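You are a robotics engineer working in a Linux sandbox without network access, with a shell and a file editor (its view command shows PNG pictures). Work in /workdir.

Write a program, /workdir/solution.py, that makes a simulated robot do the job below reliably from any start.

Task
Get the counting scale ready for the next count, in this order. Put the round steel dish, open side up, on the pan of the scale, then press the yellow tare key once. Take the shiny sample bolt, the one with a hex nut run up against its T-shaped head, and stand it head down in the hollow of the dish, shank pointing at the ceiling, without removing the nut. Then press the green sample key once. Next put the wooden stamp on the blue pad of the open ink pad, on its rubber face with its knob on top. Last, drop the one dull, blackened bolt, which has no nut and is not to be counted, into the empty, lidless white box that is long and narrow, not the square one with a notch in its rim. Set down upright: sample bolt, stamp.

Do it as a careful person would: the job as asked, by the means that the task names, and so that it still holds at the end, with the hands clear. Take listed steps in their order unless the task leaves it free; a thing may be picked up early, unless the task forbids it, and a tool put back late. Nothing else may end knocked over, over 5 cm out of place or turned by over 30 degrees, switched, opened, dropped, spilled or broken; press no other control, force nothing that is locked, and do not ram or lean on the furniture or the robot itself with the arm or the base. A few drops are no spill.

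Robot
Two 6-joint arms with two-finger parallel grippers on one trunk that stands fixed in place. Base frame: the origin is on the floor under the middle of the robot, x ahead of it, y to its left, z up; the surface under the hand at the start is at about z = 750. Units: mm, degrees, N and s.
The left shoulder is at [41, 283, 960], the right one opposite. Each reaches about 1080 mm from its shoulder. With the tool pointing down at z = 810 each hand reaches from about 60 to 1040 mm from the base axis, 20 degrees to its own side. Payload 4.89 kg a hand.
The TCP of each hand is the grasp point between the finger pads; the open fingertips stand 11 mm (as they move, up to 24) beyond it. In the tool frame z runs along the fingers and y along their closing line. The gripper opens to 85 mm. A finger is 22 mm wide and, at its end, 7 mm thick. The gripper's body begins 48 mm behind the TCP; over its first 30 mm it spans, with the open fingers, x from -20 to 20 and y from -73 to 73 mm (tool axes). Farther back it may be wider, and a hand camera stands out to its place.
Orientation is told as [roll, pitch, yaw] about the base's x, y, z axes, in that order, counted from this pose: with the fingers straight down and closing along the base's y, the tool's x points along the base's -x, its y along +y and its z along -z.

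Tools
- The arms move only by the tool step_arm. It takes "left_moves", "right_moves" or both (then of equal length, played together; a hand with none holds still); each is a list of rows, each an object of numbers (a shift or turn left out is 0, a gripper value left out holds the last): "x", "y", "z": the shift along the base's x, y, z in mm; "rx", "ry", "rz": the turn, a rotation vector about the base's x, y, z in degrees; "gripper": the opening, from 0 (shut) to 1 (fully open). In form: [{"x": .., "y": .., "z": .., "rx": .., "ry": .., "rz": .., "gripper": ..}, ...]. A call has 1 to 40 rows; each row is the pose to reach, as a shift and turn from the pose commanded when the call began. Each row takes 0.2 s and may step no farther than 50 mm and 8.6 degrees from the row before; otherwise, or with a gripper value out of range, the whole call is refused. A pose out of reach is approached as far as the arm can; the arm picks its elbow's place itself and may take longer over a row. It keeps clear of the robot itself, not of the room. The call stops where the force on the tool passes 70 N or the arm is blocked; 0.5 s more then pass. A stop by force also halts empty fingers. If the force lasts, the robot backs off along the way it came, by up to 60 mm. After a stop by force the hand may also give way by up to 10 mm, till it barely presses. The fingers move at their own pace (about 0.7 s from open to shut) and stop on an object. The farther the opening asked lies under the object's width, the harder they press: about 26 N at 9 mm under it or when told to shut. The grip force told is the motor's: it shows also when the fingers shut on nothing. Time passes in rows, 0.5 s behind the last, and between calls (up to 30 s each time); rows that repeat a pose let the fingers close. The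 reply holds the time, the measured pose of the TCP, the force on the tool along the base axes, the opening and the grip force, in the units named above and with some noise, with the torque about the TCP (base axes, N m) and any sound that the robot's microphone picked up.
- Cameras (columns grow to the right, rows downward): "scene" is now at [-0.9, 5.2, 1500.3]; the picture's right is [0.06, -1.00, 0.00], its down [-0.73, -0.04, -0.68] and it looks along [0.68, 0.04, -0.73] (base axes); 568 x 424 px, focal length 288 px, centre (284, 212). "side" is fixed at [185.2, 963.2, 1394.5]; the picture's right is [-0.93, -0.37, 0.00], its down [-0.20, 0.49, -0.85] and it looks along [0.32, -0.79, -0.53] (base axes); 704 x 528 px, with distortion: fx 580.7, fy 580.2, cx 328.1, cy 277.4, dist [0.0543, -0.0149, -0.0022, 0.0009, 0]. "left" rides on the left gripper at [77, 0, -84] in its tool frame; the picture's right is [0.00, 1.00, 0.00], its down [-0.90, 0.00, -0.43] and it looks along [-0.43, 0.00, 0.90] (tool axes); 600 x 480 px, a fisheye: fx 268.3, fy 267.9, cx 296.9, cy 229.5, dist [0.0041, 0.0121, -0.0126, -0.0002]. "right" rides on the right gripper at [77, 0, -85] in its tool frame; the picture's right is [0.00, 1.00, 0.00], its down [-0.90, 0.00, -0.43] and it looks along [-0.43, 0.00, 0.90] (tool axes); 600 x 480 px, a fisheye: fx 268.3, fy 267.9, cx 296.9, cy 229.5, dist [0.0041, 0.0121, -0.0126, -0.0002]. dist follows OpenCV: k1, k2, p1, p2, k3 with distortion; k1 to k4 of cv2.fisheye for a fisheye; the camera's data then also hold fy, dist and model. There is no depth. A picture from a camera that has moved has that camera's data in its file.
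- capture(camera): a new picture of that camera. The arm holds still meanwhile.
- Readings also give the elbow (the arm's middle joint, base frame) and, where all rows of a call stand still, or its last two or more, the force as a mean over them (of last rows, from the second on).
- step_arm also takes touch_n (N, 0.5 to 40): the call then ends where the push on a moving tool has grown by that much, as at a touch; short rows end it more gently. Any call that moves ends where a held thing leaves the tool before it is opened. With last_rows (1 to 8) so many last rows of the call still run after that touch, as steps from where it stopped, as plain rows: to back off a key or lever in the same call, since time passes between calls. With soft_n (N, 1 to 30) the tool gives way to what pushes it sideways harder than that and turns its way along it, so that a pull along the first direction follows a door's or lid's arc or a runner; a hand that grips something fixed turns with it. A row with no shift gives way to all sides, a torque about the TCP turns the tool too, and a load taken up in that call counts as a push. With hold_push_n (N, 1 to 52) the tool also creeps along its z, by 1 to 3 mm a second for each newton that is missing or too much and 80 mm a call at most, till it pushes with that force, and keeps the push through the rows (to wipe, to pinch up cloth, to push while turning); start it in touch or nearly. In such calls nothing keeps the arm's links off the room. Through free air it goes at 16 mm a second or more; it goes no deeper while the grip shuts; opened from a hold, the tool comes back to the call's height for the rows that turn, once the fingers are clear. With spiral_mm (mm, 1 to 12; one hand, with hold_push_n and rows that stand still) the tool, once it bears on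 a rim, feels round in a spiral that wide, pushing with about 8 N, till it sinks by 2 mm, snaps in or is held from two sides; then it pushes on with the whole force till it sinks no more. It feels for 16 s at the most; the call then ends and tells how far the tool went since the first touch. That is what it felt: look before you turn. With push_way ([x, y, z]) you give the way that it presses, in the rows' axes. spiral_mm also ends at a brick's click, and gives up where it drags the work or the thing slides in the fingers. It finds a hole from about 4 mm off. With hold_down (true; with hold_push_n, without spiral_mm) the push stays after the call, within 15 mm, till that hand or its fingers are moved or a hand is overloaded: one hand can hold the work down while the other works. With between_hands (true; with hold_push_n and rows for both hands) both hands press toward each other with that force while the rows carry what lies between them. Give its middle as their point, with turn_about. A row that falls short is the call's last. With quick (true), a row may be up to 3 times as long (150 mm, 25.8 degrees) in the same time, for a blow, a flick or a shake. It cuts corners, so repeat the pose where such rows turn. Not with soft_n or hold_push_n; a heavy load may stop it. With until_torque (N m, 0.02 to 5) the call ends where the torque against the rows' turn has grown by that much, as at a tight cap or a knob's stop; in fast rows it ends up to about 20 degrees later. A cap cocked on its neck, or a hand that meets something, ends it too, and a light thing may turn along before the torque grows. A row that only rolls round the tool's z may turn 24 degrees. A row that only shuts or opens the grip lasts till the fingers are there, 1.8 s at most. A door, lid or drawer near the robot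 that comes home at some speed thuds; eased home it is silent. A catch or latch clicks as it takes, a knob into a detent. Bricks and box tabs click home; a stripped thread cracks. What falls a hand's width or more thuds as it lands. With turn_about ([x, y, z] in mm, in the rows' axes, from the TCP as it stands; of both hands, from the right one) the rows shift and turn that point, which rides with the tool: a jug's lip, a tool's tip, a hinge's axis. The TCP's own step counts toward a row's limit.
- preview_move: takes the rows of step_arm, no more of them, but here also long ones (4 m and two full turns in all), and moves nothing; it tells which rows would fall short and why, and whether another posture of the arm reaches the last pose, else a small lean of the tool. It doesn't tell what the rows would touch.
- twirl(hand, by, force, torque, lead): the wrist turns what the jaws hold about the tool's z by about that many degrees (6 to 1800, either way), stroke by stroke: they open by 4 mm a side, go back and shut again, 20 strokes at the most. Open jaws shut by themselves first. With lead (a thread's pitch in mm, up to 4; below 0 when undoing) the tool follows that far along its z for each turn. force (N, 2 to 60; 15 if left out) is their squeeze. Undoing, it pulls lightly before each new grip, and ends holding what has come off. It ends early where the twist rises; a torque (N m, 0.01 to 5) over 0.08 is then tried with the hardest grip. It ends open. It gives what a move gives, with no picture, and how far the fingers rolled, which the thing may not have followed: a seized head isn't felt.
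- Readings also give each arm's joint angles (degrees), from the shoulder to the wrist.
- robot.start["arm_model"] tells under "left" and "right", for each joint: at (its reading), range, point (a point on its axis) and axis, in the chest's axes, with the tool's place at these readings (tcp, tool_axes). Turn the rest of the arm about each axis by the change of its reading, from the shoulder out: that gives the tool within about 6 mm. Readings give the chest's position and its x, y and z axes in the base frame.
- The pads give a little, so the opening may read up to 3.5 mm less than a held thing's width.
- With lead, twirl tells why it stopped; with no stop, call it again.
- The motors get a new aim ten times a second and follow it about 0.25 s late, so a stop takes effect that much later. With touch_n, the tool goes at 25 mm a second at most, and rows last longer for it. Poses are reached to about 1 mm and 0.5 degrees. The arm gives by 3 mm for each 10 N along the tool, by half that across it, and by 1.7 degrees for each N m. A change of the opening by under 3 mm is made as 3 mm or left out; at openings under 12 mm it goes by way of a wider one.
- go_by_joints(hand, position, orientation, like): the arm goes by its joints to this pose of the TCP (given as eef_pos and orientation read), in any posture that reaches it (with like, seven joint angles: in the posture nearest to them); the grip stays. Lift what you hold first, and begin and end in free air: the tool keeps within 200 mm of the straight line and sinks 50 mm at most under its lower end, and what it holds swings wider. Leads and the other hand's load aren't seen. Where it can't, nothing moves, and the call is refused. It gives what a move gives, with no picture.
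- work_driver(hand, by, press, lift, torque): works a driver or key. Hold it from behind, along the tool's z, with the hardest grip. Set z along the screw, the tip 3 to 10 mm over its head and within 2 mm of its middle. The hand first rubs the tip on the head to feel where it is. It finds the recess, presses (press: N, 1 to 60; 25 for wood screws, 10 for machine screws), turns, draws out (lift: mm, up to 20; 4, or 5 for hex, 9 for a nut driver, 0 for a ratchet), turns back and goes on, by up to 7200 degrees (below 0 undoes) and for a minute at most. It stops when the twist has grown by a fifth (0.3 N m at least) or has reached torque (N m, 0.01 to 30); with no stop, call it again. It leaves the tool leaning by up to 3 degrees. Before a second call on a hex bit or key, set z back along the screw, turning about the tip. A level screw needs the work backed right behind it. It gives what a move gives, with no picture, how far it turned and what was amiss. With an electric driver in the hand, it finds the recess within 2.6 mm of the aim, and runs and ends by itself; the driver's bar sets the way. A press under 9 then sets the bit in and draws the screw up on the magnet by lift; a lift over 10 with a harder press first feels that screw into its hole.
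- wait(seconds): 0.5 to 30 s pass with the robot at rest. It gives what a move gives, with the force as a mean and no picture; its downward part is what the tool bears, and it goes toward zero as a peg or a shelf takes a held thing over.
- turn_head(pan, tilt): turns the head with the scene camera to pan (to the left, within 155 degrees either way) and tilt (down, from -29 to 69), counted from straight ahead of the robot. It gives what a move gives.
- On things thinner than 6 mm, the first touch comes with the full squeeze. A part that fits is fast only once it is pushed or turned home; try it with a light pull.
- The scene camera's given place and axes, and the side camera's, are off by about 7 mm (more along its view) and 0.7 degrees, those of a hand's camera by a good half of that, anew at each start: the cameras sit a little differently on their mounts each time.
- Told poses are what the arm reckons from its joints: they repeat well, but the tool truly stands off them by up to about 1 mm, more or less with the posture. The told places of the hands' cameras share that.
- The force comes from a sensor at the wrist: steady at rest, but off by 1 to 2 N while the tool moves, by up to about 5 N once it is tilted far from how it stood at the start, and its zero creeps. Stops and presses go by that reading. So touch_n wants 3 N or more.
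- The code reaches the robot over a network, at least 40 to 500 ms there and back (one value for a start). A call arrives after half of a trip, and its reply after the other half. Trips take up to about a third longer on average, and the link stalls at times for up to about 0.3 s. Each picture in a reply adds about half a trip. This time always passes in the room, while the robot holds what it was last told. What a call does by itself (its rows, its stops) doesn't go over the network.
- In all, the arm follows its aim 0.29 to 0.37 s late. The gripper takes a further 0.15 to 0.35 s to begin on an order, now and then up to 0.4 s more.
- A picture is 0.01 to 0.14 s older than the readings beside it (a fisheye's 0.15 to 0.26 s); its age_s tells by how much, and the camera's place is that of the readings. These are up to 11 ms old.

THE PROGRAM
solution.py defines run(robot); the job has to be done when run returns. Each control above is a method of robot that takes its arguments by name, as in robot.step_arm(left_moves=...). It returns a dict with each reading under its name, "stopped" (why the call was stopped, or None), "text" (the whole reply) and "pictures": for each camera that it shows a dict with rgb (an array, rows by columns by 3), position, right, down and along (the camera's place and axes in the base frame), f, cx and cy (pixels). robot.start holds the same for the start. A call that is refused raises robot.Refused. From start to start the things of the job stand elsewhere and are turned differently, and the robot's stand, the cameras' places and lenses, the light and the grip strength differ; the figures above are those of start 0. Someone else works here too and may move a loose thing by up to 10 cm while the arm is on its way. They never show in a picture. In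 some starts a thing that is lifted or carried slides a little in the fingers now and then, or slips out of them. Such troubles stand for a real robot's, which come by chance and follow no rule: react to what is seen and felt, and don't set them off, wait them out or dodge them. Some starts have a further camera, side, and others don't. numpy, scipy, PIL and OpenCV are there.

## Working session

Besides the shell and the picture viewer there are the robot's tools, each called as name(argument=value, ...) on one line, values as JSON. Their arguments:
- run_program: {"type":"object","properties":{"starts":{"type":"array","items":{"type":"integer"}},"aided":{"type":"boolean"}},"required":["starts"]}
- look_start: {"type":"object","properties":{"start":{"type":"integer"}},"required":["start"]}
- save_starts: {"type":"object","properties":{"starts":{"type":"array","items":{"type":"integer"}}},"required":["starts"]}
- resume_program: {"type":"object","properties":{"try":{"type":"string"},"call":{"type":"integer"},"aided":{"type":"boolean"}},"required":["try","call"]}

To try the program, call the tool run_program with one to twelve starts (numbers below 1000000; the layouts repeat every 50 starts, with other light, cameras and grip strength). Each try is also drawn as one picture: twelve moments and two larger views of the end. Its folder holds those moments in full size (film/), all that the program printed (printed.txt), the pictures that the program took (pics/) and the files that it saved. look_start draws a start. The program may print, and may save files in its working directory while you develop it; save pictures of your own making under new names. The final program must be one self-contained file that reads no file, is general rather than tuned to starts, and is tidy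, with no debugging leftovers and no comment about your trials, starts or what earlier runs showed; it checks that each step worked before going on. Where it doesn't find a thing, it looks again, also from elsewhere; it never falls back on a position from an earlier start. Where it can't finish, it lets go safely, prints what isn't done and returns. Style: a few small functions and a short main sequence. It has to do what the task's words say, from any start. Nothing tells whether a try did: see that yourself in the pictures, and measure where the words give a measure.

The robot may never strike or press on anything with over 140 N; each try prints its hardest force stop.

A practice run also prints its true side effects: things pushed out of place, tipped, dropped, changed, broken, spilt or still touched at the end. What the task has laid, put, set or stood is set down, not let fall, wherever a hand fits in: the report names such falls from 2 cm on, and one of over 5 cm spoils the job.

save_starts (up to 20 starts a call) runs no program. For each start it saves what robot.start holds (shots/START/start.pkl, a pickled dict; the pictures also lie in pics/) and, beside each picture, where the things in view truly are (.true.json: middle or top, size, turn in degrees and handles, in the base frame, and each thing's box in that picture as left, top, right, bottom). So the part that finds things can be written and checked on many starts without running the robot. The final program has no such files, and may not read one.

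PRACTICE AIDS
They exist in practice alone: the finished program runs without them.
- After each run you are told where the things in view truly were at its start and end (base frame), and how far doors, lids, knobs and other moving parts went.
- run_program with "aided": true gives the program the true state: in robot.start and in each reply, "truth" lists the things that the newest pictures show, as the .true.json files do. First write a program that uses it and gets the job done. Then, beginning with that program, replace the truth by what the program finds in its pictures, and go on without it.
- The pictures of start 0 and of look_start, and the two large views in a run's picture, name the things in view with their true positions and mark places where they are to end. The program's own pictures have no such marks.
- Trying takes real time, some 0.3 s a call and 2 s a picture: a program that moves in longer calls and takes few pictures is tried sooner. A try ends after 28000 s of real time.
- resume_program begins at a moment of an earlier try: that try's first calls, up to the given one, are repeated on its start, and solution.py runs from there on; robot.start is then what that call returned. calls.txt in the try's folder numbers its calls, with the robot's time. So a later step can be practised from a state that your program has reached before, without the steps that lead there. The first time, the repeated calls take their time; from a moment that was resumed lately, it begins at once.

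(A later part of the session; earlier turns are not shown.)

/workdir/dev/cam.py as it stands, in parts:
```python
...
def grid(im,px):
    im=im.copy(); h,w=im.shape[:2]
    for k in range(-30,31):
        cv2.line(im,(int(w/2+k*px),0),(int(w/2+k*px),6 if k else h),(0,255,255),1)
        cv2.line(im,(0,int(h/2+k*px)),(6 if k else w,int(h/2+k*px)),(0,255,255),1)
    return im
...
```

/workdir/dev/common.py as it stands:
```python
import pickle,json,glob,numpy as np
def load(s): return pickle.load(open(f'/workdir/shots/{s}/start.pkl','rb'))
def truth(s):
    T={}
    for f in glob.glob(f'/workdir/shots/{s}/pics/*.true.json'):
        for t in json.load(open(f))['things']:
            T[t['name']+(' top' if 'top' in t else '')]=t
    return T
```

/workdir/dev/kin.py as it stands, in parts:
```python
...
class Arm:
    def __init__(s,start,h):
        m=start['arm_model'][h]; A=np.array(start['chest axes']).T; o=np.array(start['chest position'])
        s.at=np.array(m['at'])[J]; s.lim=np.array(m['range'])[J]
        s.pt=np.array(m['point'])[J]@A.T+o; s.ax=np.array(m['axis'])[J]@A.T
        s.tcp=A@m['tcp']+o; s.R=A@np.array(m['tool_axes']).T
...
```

View /workdir/dev/m0.png

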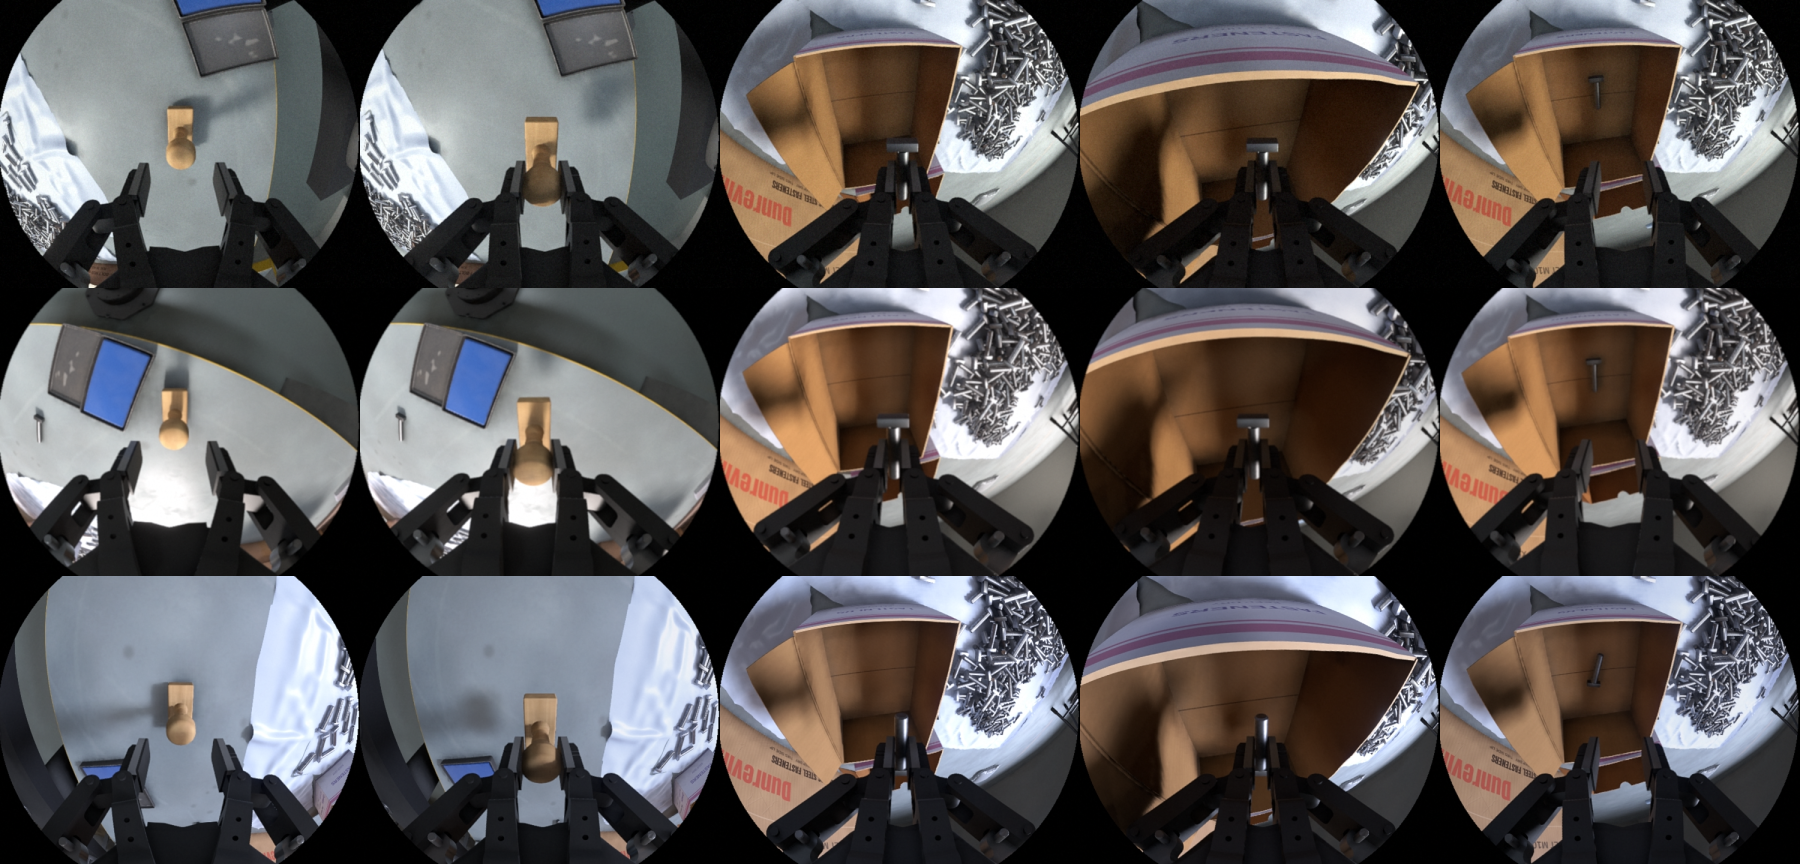

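```bash
cd /workdir/dev; cat > p0_head.py <<'E'
"""Gets the counting scale ready: dish, tare, sample bolt, sample key, stamp, blackened bolt.

The left hand carries everything and the right hand presses the keys. Things are found by matching
their outlines in pictures redrawn as maps of a level plane. Units are mm, degrees and N.
"""
from dataclasses import dataclass
from itertools import product

import cv2
import numpy as np
from scipy.optimize import least_squares
from scipy.spatial import cKDTree
from scipy.spatial.transform import Rotation

# Heights in the base frame.
BENCH = 750.0
KEY_TOP = BENCH + 42
PAN_TOP = BENCH + 62
PAD_TOP = BENCH + 14
BOX_RIM = BENCH + 100
TRAVEL = BENCH + 200

# Sizes of the things.
DISH_RADIUS, DISH_HEIGHT, DISH_FLOOR, DISH_FLARE = 75.0, 42.0, 14.0, 20.0
BOLT_LENGTH, SHANK = 57.0, 10.0
STAMP_HEIGHT = 78.0
BOX_SIZE = (208.0, 142.0)

# The scale in its own frame: from the tare key, x toward the pan and y toward the displays.
KEYS = {"yellow": (0.0, 0.0), "green": (0.0, -26.3), "red": (0.0, -79.0)}
PAN_MIDDLE, PAN_SIZE = (114.0, 24.0), (165.0, 242.0)

DOWN = np.diag([-1.0, 1.0, -1.0])
UP = np.array([0.0, 0.0, 1.0])


class Trouble(Exception):
    """A step that went wrong."""


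# ---------------------------------------------------------------- geometry

def turn(axis, degrees):
    """The rotation matrix about a unit axis."""
    return cv2.Rodrigues(np.asarray(axis, float) * np.radians(degrees))[0]


def rotation_vector(matrix):
    return Rotation.from_matrix(matrix).as_rotvec(degrees=True)


def heading(degrees):
    """The level unit vector at this angle from the base's x."""
    return np.array([np.cos(np.radians(degrees)), np.sin(np.radians(degrees)), 0.0])


def bearing(vector):
    return float(np.degrees(np.arctan2(vector[1], vector[0])))


def wrap(degrees, period=360):
    return (degrees + period / 2) % period - period / 2


def at_height(point, z):
    return np.array([point[0], point[1], z], float)


def apart(a, b):
    """The level distance between two points."""
    return float(np.hypot(a[0] - b[0], a[1] - b[1]))


def rectangle(length, width, middle=0.0):
    return np.array([(1, 1), (-1, 1), (-1, -1), (1, -1)]) * (length / 2, width / 2) + (middle, 0)


def circle(radius):
    return np.array([radius * heading(a)[:2] for a in range(0, 360, 10)])


def along(outline, spacing):
    """Evenly spaced points on a closed outline, and its direction (radians) at each."""
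    points, directions = [], []
    for a, b in zip(outline, np.roll(outline, -1, axis=0)):
        count = max(1, round(np.linalg.norm(b - a) / spacing))
        points += [a + (b - a) * (i + 0.5) / count for i in range(count)]
        directions += [np.arctan2(b[1] - a[1], b[0] - a[0])] * count
    return np.array(points), np.array(directions)


@dataclass
class Found:
    """Where a thing is: its middle on the plane it was sought in, and its turn."""
    place: np.ndarray
    yaw: float = 0.0
    score: float = 0.0

    def point(self, local, z=None):
        """A point of the thing's own frame, in the base frame."""
        point = self.place + local[0] * heading(self.yaw) + local[1] * heading(self.yaw + 90)
        return point if z is None else at_height(point, z)

    def points(self, outline):
        return np.asarray(outline) @ turn(UP, self.yaw)[:2, :2].T + self.place[:2]


E
cat > p1_see.py <<'E'
# ---------------------------------------------------------------- pictures

HUES = {"yellow": (45, 16, 0.40), "green": (138, 30, 0.22), "red": (2, 16, 0.40),
        "blue": (222, 18, 0.28), "brown": (27, 20, 0.24)}


class View:
    """A picture with its camera; `mount` corrects the camera's told place and axes."""

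    def __init__(self, picture, mount=np.zeros(6)):
        self.picture = picture
        u, _, vt = np.linalg.svd(np.array([picture[k] for k in ("right", "down", "along")]).T)
        self.place = np.array(picture["position"]) + u @ vt @ mount[:3]
        self.axes = u @ vt @ cv2.Rodrigues(np.radians(mount[3:]))[0]
        self.fisheye = picture.get("model") == "fisheye"

    def project(self, points):
        """The pixels at which these points of the base frame show."""
        p = self.picture
        x, y, z = np.moveaxis((points - self.place) @ self.axes, -1, 0)
        if self.fisheye:
            radius = np.hypot(x, y) + 1e-9
            angle = np.arctan2(radius, z)
            scale = angle * np.polyval([*p["dist"][::-1], 1], angle ** 2) / radius
        else:
            scale = 1 / np.maximum(z, 1e-3)
        return np.stack([p["f"] * x * scale + p["cx"], p.get("fy", p["f"]) * y * scale + p["cy"]], -1)

    def shows(self, pixels):
        """Which pixels lie in the picture, inside a fisheye's circle and clear of the fingers."""
        rows, columns = self.picture["rgb"].shape[:2]
        u, v = pixels[..., 0], pixels[..., 1]
        inside = (u > 2) & (u < columns - 3) & (v > 2) & (v < rows - 3)
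        if self.fisheye:
            inside &= (np.hypot(u - columns / 2, v - rows / 2) < 0.47 * columns) & (v < 0.54 * rows)
        return inside

    def balanced(self):
        """The picture with its colour cast taken out."""
        rgb = self.picture["rgb"].astype(np.float32)
        few = rgb[::6, ::6].reshape(-1, 3)
        top = few.max(axis=1)
        grey = few[(top > 50) & (top < 240) & (np.ptp(few, axis=1) < 0.25 * top)]
        if len(grey) < 100:
            return rgb
        return rgb / np.median(grey / grey.mean(axis=1, keepdims=True), axis=0)


class Map:
    """A view redrawn on a level plane: rows run along the base's x and columns along its y."""

    def __init__(self, view, middle, half, cell):
        self.cell = cell
        counts = np.ceil(np.broadcast_to(half, 2) / cell)
        self.x, self.y = (middle[i] + cell * np.arange(-n, n + 1) for i, n in enumerate(counts))
        self.z = middle[2]
        self.grid = np.stack(np.meshgrid(self.x, self.y, [self.z], indexing="ij"), -1)[:, :, 0]
        pixels = view.project(self.grid).astype(np.float32)
        self.seen = view.shows(pixels)
        self.rgb = cv2.remap(view.balanced(), pixels, None, cv2.INTER_LINEAR)
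        self.pixel = np.linalg.norm(view.place - middle) / view.picture["f"]

    def colour(self, name):
        """How well each cell has the named colour, from 0 to 1."""
        hue, spread, least = HUES[name]
        h, s, v = cv2.split(cv2.cvtColor(self.rgb, cv2.COLOR_RGB2HSV))
        fit = np.clip(3 * (1 - np.abs(wrap(h - hue)) / spread) + 0.5, 0, 1)
        return fit * np.clip((s - least) / 0.1 + 0.5, 0, 1) * (v > 12) * self.seen

    def edges(self):
        """Edge strength from 0 to 1, as a complex number whose angle is twice the edge's direction."""
        blur = max(0.8, 0.8 * self.pixel / self.cell)
        light = cv2.GaussianBlur(np.log(self.rgb + 25), (0, 0), blur)
        slope_x, slope_y = np.gradient(light * blur, axis=(0, 1))
        square = np.mean((slope_y - 1j * slope_x) ** 2, axis=2)
        size = np.sqrt(np.abs(square))
        usable = cv2.erode(self.seen.astype(np.uint8), np.ones((5, 5))) > 0
        faint = max(0.02, 3 * np.median(size[usable])) if usable.any() else 1.0
        return square / (size * np.hypot(size, faint) + 1e-9) * usable

    def blobs(self, mask, least, most):
        """The middles of the patches whose area lies between these many mm^2."""
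        _, _, stats, middles = cv2.connectedComponentsWithStats(mask.astype(np.uint8))
        return [np.array([self.x[0] + row * self.cell, self.y[0] + column * self.cell, self.z])
                for area, (column, row) in zip(stats[1:, 4], middles[1:])
                if least < area * self.cell ** 2 < most]


@dataclass
class Shape:
    """A thing as seen from above: its outlines, their height over the ground, and its colour."""
    outlines: list
    height: float
    period: int = 0
    colour: str = ""
    halo: float = 6.0
    calm: float = 0.0

    @property
    def reach(self):
        return max(np.linalg.norm(o, axis=1).max() for o in self.outlines) + 2 * self.halo

    def stencil(self, yaw, cell):
        """Weights for the layers of `features` that add up to 1 where the thing fits perfectly."""
        half = int(np.ceil(self.reach / cell))
        stencil = np.zeros((2 * half + 1, 2 * half + 1, 4), np.float32)
        body = np.zeros(stencil.shape[:2], np.uint8)
        outlines = [o @ turn(UP, yaw)[:2, :2].T / cell + half for o in self.outlines]
        for outline in outlines:
            cv2.fillPoly(body, [np.int32(outline[:, ::-1] * 16)], 1, shift=4)
        points, directions = map(np.concatenate, zip(*(along(o, 0.5) for o in outlines)))
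        weights = np.stack([np.cos(2 * directions), np.sin(2 * directions)], 1) / len(points)
        np.add.at(stencil[..., :2], tuple(np.int32(np.round(points)).T), weights)
        gap = cv2.distanceTransform(1 - body, cv2.DIST_L2, 3) * cell
        ring = (gap > self.halo) & (gap <= 2 * self.halo)
        stencil[..., 2] = -self.calm * ring / ring.sum()
        if self.colour:
            stencil[..., 3] = body / body.sum() - ring / ring.sum()
            stencil /= 2
        return stencil

    def features(self, plane):
        edges = plane.edges()
        colour = plane.colour(self.colour) if self.colour else np.zeros(edges.shape)
        return np.float32(np.dstack([edges.real, edges.imag, np.abs(edges), colour]))


def match(view, shape, middle, half, cell, yaws, count=1):
    """The best places for the shape within `half` of `middle`, the best first."""
    plane = Map(view, middle, np.add(half, shape.reach + cell), cell)
    features = shape.features(plane)
    scores = np.array([cv2.matchTemplate(features, shape.stencil(yaw, cell), cv2.TM_CCORR) for yaw in yaws])
    best = cv2.GaussianBlur(scores.max(axis=0), (0, 0), 0.7)
    border = (features.shape[0] - best.shape[0]) // 2
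    found = []
    for _ in range(count):
        row, column = np.unravel_index(best.argmax(), best.shape)
        place = plane.grid[row + border, column + border]
        found.append(Found(place, float(yaws[scores[:, row, column].argmax()]), float(best[row, column])))
        cv2.circle(best, (int(column), int(row)), int(0.7 * shape.reach / cell), -1.0, -1)
    return found


def locate(view, shape, middle, half, ground=BENCH, count=1):
    """Matches the shape coarsely at every turn, then finely round each of the best places."""
    middle = at_height(middle, ground + shape.height)
    cell = max(1.0, 0.8 * np.linalg.norm(view.place - middle) / view.picture["f"], shape.reach / 60)
    rough = match(view, shape, middle, half, cell, np.arange(0, shape.period or 1, 6), count)
    spread = np.arange(-6, 7, 1.0) if shape.period else np.zeros(1)
    fine = [match(view, shape, f.place, 2 * cell, cell / 2, f.yaw + spread)[0] for f in rough]
    return sorted(fine, key=lambda f: -f.score)


HEAD = rectangle(7, 22, 25)
PLAIN_BOLT = Shape([HEAD, rectangle(50, 9.5, -3.5)], 6, 360, halo=5, calm=0.6)
NUT_BOLT = Shape([HEAD, rectangle(8, 18.5, 17.5), rectangle(42, 9.5, -7.5)], 8, 360, halo=5, calm=0.6)
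DISH = Shape([circle(DISH_RADIUS - 0.5)], DISH_HEIGHT)
STAMP = Shape([rectangle(62, 30)], 20, 180, "brown")
PAD = Shape([rectangle(100, 62)], PAD_TOP - BENCH, 180, "blue")
BOX = Shape([rectangle(*BOX_SIZE)], BOX_RIM - BENCH, 180, "brown", halo=10)


def find_keys(view, middle, half):
    """The yellow, green and red keys where they stand in a row at the right spacing, or None."""
    middle = at_height(middle, KEY_TOP)
    plane = Map(view, middle, half, max(0.5, np.linalg.norm(view.place - middle) / 600))
    blobs = [plane.blobs(plane.colour(name) > 0.5, 100, 800) for name in KEYS]
    model = np.array(list(KEYS.values()))
    best, least = None, 7.0
    for keys in product(*blobs):
        if apart(keys[0], keys[1]) < 40:
            error = np.abs(scale_from(keys).points(model) - np.array(keys)[:, :2]).max()
            if error < least:
                best, least = np.array(keys), error
    return best


def scale_from(keys):
    """The scale's frame, given the places of its keys."""
    yaw = bearing(keys[0] - keys[2]) - 90
    return Found(Found(np.mean(keys, axis=0), yaw).point(-np.mean(list(KEYS.values()), axis=0)), yaw)


E
cat > t_coarse.py <<'E'
import time,sys
exec(open('p0_head.py').read()+open('p1_see.py').read())
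from common import *
np.set_printoptions(precision=0,suppress=True,linewidth=200)
for s in range(0,40,2):
    d=load(s); T=truth(s); v=View(d['pictures']['scene']); out=[]
    t0=time.time()
    k=find_keys(v,(450,0),(300,600)); out.append('keys %s'%(None if k is None else (k[0]-T['tare key']['handles'][0])[:2]))
    for n,sh,mid,half in(('steel parts dish',DISH,(480,200),(220,450)),('rubber stamp',STAMP,(480,200),(220,450)),('ink pad top',PAD,(480,200),(220,450)),('oblong lidless box',BOX,(800,100),(450,800))):
        f=locate(v,sh,mid,half,count=2); t=T[n]; c=t.get('centre',t.get('top'))
        out.append('%s e%.0f a%.0f %.2f/%.2f'%(n[:7],apart(f[0].place,c),wrap(f[0].yaw-t['yaw']-90*(sh is BOX),180)*bool(sh.period),f[0].score,f[1].score))
    print(s,*out,'%.1fs'%(time.time()-t0),sep=' | ')
E
python3 t_coarse.py
```

```text
0 | keys [ 12. -14.] | steel p e21 a0 0.68/0.47 | rubber  e22 a1 0.69/0.44 | ink pad e25 a2 0.92/0.24 | oblong  e25 a1 0.69/0.49 | 2.2s
2 | keys [-0. 11.] | steel p e7 a0 0.73/0.42 | rubber  e8 a0 0.71/0.48 | ink pad e8 a-1 0.90/0.23 | oblong  e1 a0 0.69/0.62 | 2.1s
4 | keys [2. 4.] | steel p e4 a-0 0.68/0.53 | rubber  e10 a21 0.52/0.40 | ink pad e2 a1 0.92/0.33 | oblong  e2 a1 0.64/0.50 | 2.0s
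6 | keys [-12.   4.] | steel p e12 a0 0.78/0.47 | rubber  e17 a-82 0.57/0.34 | ink pad e14 a-2 0.85/0.25 | oblong  e31 a3 0.53/0.51 | 1.6s
8 | keys [ 15. -17.] | steel p e22 a-0 0.73/0.43 | rubber  e22 a-4 0.62/0.56 | ink pad e22 a0 0.93/0.42 | oblong  e33 a0 0.71/0.47 | 2.1s
10 | keys [-2. -3.] | steel p e3 a0 0.84/0.40 | rubber  e6 a-1 0.62/0.45 | ink pad e6 a-1 0.91/0.29 | oblong  e17 a1 0.66/0.57 | 2.2s
12 | keys [3. 2.] | steel p e6 a-0 0.78/0.44 | rubber  e14 a2 0.61/0.47 | ink pad e10 a-1 0.82/0.33 | oblong  e17 a1 0.55/0.53 | 1.5s
14 | keys [10. 10.] | steel p e6 a0 0.71/0.41 | rubber  e6 a0 0.66/0.60 | ink pad e5 a0 0.83/0.21 | oblong  e8 a1 0.58/0.53 | 2.0s
16 | keys [ 16. -10.] | steel p e13 a-0 0.83/0.39 | rubber  e12 a0 0.62/0.61 | ink pad e13 a0 0.90/0.36 | oblong  e20 a1 0.71/0.49 | 2.1s
18 | keys [-7.  9.] | steel p e13 a0 0.76/0.42 | rubber  e18 a8 0.66/0.40 | ink pad e17 a0 0.91/0.23 | oblong  e25 a2 0.64/0.55 | 2.2s
20 | keys [-0.  6.] | steel p e6 a0 0.81/0.45 | rubber  e8 a1 0.60/0.51 | ink pad e8 a0 0.88/0.26 | oblong  e8 a0 0.65/0.49 | 1.7s
22 | keys [ 9. 11.] | steel p e14 a-0 0.82/0.37 | rubber  e30 a-18 0.56/0.50 | ink pad e22 a-1 0.86/0.31 | oblong  e29 a0 0.66/0.48 | 1.8s
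24 | keys [-5. -4.] | steel p e10 a0 0.74/0.39 | rubber  e16 a-1 0.66/0.50 | ink pad e11 a0 0.90/0.26 | oblong  e21 a2 0.64/0.54 | 2.4s
26 | keys [ -5. -18.] | steel p e17 a-0 0.75/0.48 | rubber  e10 a81 0.57/0.48 | ink pad e16 a-1 0.89/0.32 | oblong  e220 a-86 0.54/0.51 | 1.9s
28 | keys [4. 5.] | steel p e10 a0 0.79/0.39 | rubber  e568 a-50 0.56/0.54 | ink pad e14 a1 0.91/0.33 | oblong  e21 a1 0.64/0.53 | 1.9s
30 | keys [-3. -7.] | steel p e6 a0 0.79/0.44 | rubber  e6 a4 0.61/0.56 | ink pad e4 a0 0.91/0.37 | oblong  e11 a1 0.66/0.48 | 2.2s
32 | keys [-5. 12.] | steel p e11 a-0 0.76/0.36 | rubber  e23 a12 0.52/0.39 | ink pad e8 a0 0.90/0.31 | oblong  e36 a0 0.64/0.56 | 2.1s
34 | keys [ 1. 15.] | steel p e11 a-0 0.85/0.39 | rubber  e9 a0 0.56/0.54 | ink pad e11 a-1 0.90/0.38 | oblong  e4 a-1 0.70/0.52 | 1.9s
36 | keys [ 2. 11.] | steel p e8 a0 0.73/0.36 | rubber  e4 a5 0.58/0.51 | ink pad e4 a1 0.81/0.32 | oblong  e5 a1 0.63/0.54 | 1.4s
38 | keys [0. 4.] | steel p e4 a0 0.83/0.41 | rubber  e5 a-4 0.60/0.56 | ink pad e6 a1 0.92/0.23 | oblong  e6 a0 0.70/0.50 | 2.1s
```

```bash
cd /workdir; ls; ls dev; ls runs; cat dev/p0_head.py; cat dev/p1_see.py
```

```text
dev
pics
runs
shots
solution.py
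start0
aided_v1.py
base.py
cam.py
common.py
kin.py
m0.png
m1.png
mont.py
p0_head.py
p1_see.py
pics.py
t_coarse.py
tab.py
003_start0
004_start0
005_start0
006_start0
007_start1
007_start2
007_start3
007_start4
007_start5
007_start6
007_start7
007_start8
"""Gets the counting scale ready: dish, tare, sample bolt, sample key, stamp, blackened bolt.

The left hand carries everything and the right hand presses the keys. Things are found by matching
their outlines in pictures redrawn as maps of a level plane. Units are mm, degrees and N.
"""
from dataclasses import dataclass
from itertools import product

import cv2
import numpy as np
from scipy.optimize import least_squares
from scipy.spatial import cKDTree
from scipy.spatial.transform import Rotation

# Heights in the base frame.
BENCH = 750.0
KEY_TOP = BENCH + 42
PAN_TOP = BENCH + 62
PAD_TOP = BENCH + 14
BOX_RIM = BENCH + 100
TRAVEL = BENCH + 200

# Sizes of the things.
DISH_RADIUS, DISH_HEIGHT, DISH_FLOOR, DISH_FLARE = 75.0, 42.0, 14.0, 20.0
BOLT_LENGTH, SHANK = 57.0, 10.0
STAMP_HEIGHT = 78.0
BOX_SIZE = (208.0, 142.0)

# The scale in its own frame: from the tare key, x toward the pan and y toward the displays.
KEYS = {"yellow": (0.0, 0.0), "green": (0.0, -26.3), "red": (0.0, -79.0)}
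PAN_MIDDLE, PAN_SIZE = (114.0, 24.0), (165.0, 242.0)

DOWN = np.diag([-1.0, 1.0, -1.0])
UP = np.array([0.0, 0.0, 1.0])


class Trouble(Exception):
    """A step that went wrong."""


# ---------------------------------------------------------------- geometry

def turn(axis, degrees):
    """The rotation matrix about a unit axis."""
    return cv2.Rodrigues(np.asarray(axis, float) * np.radians(degrees))[0]


def rotation_vector(matrix):
    return Rotation.from_matrix(matrix).as_rotvec(degrees=True)


def heading(degrees):
    """The level unit vector at this angle from the base's x."""
    return np.array([np.cos(np.radians(degrees)), np.sin(np.radians(degrees)), 0.0])


def bearing(vector):
    return float(np.degrees(np.arctan2(vector[1], vector[0])))


def wrap(degrees, period=360):
    return (degrees + period / 2) % period - period / 2


def at_height(point, z):
    return np.array([point[0], point[1], z], float)


def apart(a, b):
    """The level distance between two points."""
    return float(np.hypot(a[0] - b[0], a[1] - b[1]))


def rectangle(length, width, middle=0.0):
    return np.array([(1, 1), (-1, 1), (-1, -1), (1, -1)]) * (length / 2, width / 2) + (middle, 0)


def circle(radius):
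    return np.array([radius * heading(a)[:2] for a in range(0, 360, 10)])


def along(outline, spacing):
    """Evenly spaced points on a closed outline, and its direction (radians) at each."""
    points, directions = [], []
    for a, b in zip(outline, np.roll(outline, -1, axis=0)):
        count = max(1, round(np.linalg.norm(b - a) / spacing))
        points += [a + (b - a) * (i + 0.5) / count for i in range(count)]
        directions += [np.arctan2(b[1] - a[1], b[0] - a[0])] * count
    return np.array(points), np.array(directions)


@dataclass
class Found:
    """Where a thing is: its middle on the plane it was sought in, and its turn."""
    place: np.ndarray
    yaw: float = 0.0
    score: float = 0.0

    def point(self, local, z=None):
        """A point of the thing's own frame, in the base frame."""
        point = self.place + local[0] * heading(self.yaw) + local[1] * heading(self.yaw + 90)
        return point if z is None else at_height(point, z)

    def points(self, outline):
        return np.asarray(outline) @ turn(UP, self.yaw)[:2, :2].T + self.place[:2]


# ---------------------------------------------------------------- pictures

HUES = {"yellow": (45, 16, 0.40), "green": (138, 30, 0.22), "red": (2, 16, 0.40),
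        "blue": (222, 18, 0.28), "brown": (27, 20, 0.24)}


class View:
    """A picture with its camera; `mount` corrects the camera's told place and axes."""

    def __init__(self, picture, mount=np.zeros(6)):
        self.picture = picture
        u, _, vt = np.linalg.svd(np.array([picture[k] for k in ("right", "down", "along")]).T)
        self.place = np.array(picture["position"]) + u @ vt @ mount[:3]
        self.axes = u @ vt @ cv2.Rodrigues(np.radians(mount[3:]))[0]
        self.fisheye = picture.get("model") == "fisheye"

    def project(self, points):
        """The pixels at which these points of the base frame show."""
        p = self.picture
        x, y, z = np.moveaxis((points - self.place) @ self.axes, -1, 0)
        if self.fisheye:
            radius = np.hypot(x, y) + 1e-9
            angle = np.arctan2(radius, z)
            scale = angle * np.polyval([*p["dist"][::-1], 1], angle ** 2) / radius
        else:
            scale = 1 / np.maximum(z, 1e-3)
        return np.stack([p["f"] * x * scale + p["cx"], p.get("fy", p["f"]) * y * scale + p["cy"]], -1)

    def shows(self, pixels):
        """Which pixels lie in the picture, inside a fisheye's circle and clear of the fingers."""
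        rows, columns = self.picture["rgb"].shape[:2]
        u, v = pixels[..., 0], pixels[..., 1]
        inside = (u > 2) & (u < columns - 3) & (v > 2) & (v < rows - 3)
        if self.fisheye:
            inside &= (np.hypot(u - columns / 2, v - rows / 2) < 0.47 * columns) & (v < 0.54 * rows)
        return inside

    def balanced(self):
        """The picture with its colour cast taken out."""
        rgb = self.picture["rgb"].astype(np.float32)
        few = rgb[::6, ::6].reshape(-1, 3)
        top = few.max(axis=1)
        grey = few[(top > 50) & (top < 240) & (np.ptp(few, axis=1) < 0.25 * top)]
        if len(grey) < 100:
            return rgb
        return rgb / np.median(grey / grey.mean(axis=1, keepdims=True), axis=0)


class Map:
    """A view redrawn on a level plane: rows run along the base's x and columns along its y."""

    def __init__(self, view, middle, half, cell):
        self.cell = cell
        counts = np.ceil(np.broadcast_to(half, 2) / cell)
        self.x, self.y = (middle[i] + cell * np.arange(-n, n + 1) for i, n in enumerate(counts))
        self.z = middle[2]
        self.grid = np.stack(np.meshgrid(self.x, self.y, [self.z], indexing="ij"), -1)[:, :, 0]
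        pixels = view.project(self.grid).astype(np.float32)
        self.seen = view.shows(pixels)
        self.rgb = cv2.remap(view.balanced(), pixels, None, cv2.INTER_LINEAR)
        self.pixel = np.linalg.norm(view.place - middle) / view.picture["f"]

    def colour(self, name):
        """How well each cell has the named colour, from 0 to 1."""
        hue, spread, least = HUES[name]
        h, s, v = cv2.split(cv2.cvtColor(self.rgb, cv2.COLOR_RGB2HSV))
        fit = np.clip(3 * (1 - np.abs(wrap(h - hue)) / spread) + 0.5, 0, 1)
        return fit * np.clip((s - least) / 0.1 + 0.5, 0, 1) * (v > 12) * self.seen

    def edges(self):
        """Edge strength from 0 to 1, as a complex number whose angle is twice the edge's direction."""
        blur = max(0.8, 0.8 * self.pixel / self.cell)
        light = cv2.GaussianBlur(np.log(self.rgb + 25), (0, 0), blur)
        slope_x, slope_y = np.gradient(light * blur, axis=(0, 1))
        square = np.mean((slope_y - 1j * slope_x) ** 2, axis=2)
        size = np.sqrt(np.abs(square))
        usable = cv2.erode(self.seen.astype(np.uint8), np.ones((5, 5))) > 0
        faint = max(0.02, 3 * np.median(size[usable])) if usable.any() else 1.0
        return square / (size * np.hypot(size, faint) + 1e-9) * usable

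    def blobs(self, mask, least, most):
        """The middles of the patches whose area lies between these many mm^2."""
        _, _, stats, middles = cv2.connectedComponentsWithStats(mask.astype(np.uint8))
        return [np.array([self.x[0] + row * self.cell, self.y[0] + column * self.cell, self.z])
                for area, (column, row) in zip(stats[1:, 4], middles[1:])
                if least < area * self.cell ** 2 < most]


@dataclass
class Shape:
    """A thing as seen from above: its outlines, their height over the ground, and its colour."""
    outlines: list
    height: float
    period: int = 0
    colour: str = ""
    halo: float = 6.0
    calm: float = 0.0

    @property
    def reach(self):
        return max(np.linalg.norm(o, axis=1).max() for o in self.outlines) + 2 * self.halo

    def stencil(self, yaw, cell):
        """Weights for the layers of `features` that add up to 1 where the thing fits perfectly."""
        half = int(np.ceil(self.reach / cell))
        stencil = np.zeros((2 * half + 1, 2 * half + 1, 4), np.float32)
        body = np.zeros(stencil.shape[:2], np.uint8)
        outlines = [o @ turn(UP, yaw)[:2, :2].T / cell + half for o in self.outlines]
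        for outline in outlines:
            cv2.fillPoly(body, [np.int32(outline[:, ::-1] * 16)], 1, shift=4)
        points, directions = map(np.concatenate, zip(*(along(o, 0.5) for o in outlines)))
        weights = np.stack([np.cos(2 * directions), np.sin(2 * directions)], 1) / len(points)
        np.add.at(stencil[..., :2], tuple(np.int32(np.round(points)).T), weights)
        gap = cv2.distanceTransform(1 - body, cv2.DIST_L2, 3) * cell
        ring = (gap > self.halo) & (gap <= 2 * self.halo)
        stencil[..., 2] = -self.calm * ring / ring.sum()
        if self.colour:
            stencil[..., 3] = body / body.sum() - ring / ring.sum()
            stencil /= 2
        return stencil

    def features(self, plane):
        edges = plane.edges()
        colour = plane.colour(self.colour) if self.colour else np.zeros(edges.shape)
        return np.float32(np.dstack([edges.real, edges.imag, np.abs(edges), colour]))


def match(view, shape, middle, half, cell, yaws, count=1):
    """The best places for the shape within `half` of `middle`, the best first."""
    plane = Map(view, middle, np.add(half, shape.reach + cell), cell)
    features = shape.features(plane)
    scores = np.array([cv2.matchTemplate(features, shape.stencil(yaw, cell), cv2.TM_CCORR) for yaw in yaws])
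    best = cv2.GaussianBlur(scores.max(axis=0), (0, 0), 0.7)
    border = (features.shape[0] - best.shape[0]) // 2
    found = []
    for _ in range(count):
        row, column = np.unravel_index(best.argmax(), best.shape)
        place = plane.grid[row + border, column + border]
        found.append(Found(place, float(yaws[scores[:, row, column].argmax()]), float(best[row, column])))
        cv2.circle(best, (int(column), int(row)), int(0.7 * shape.reach / cell), -1.0, -1)
    return found


def locate(view, shape, middle, half, ground=BENCH, count=1):
    """Matches the shape coarsely at every turn, then finely round each of the best places."""
    middle = at_height(middle, ground + shape.height)
    cell = max(1.0, 0.8 * np.linalg.norm(view.place - middle) / view.picture["f"], shape.reach / 60)
    rough = match(view, shape, middle, half, cell, np.arange(0, shape.period or 1, 6), count)
    spread = np.arange(-6, 7, 1.0) if shape.period else np.zeros(1)
    fine = [match(view, shape, f.place, 2 * cell, cell / 2, f.yaw + spread)[0] for f in rough]
    return sorted(fine, key=lambda f: -f.score)


HEAD = rectangle(7, 22, 25)
PLAIN_BOLT = Shape([HEAD, rectangle(50, 9.5, -3.5)], 6, 360, halo=5, calm=0.6)
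NUT_BOLT = Shape([HEAD, rectangle(8, 18.5, 17.5), rectangle(42, 9.5, -7.5)], 8, 360, halo=5, calm=0.6)
DISH = Shape([circle(DISH_RADIUS - 0.5)], DISH_HEIGHT)
STAMP = Shape([rectangle(62, 30)], 20, 180, "brown")
PAD = Shape([rectangle(100, 62)], PAD_TOP - BENCH, 180, "blue")
BOX = Shape([rectangle(*BOX_SIZE)], BOX_RIM - BENCH, 180, "brown", halo=10)


def find_keys(view, middle, half):
    """The yellow, green and red keys where they stand in a row at the right spacing, or None."""
    middle = at_height(middle, KEY_TOP)
    plane = Map(view, middle, half, max(0.5, np.linalg.norm(view.place - middle) / 600))
    blobs = [plane.blobs(plane.colour(name) > 0.5, 100, 800) for name in KEYS]
    model = np.array(list(KEYS.values()))
    best, least = None, 7.0
    for keys in product(*blobs):
        if apart(keys[0], keys[1]) < 40:
            error = np.abs(scale_from(keys).points(model) - np.array(keys)[:, :2]).max()
            if error < least:
                best, least = np.array(keys), error
    return best


def scale_from(keys):
    """The scale's frame, given the places of its keys."""
    yaw = bearing(keys[0] - keys[2]) - 90
    return Found(Found(np.mean(keys, axis=0), yaw).point(-np.mean(list(KEYS.values()), axis=0)), yaw)
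```

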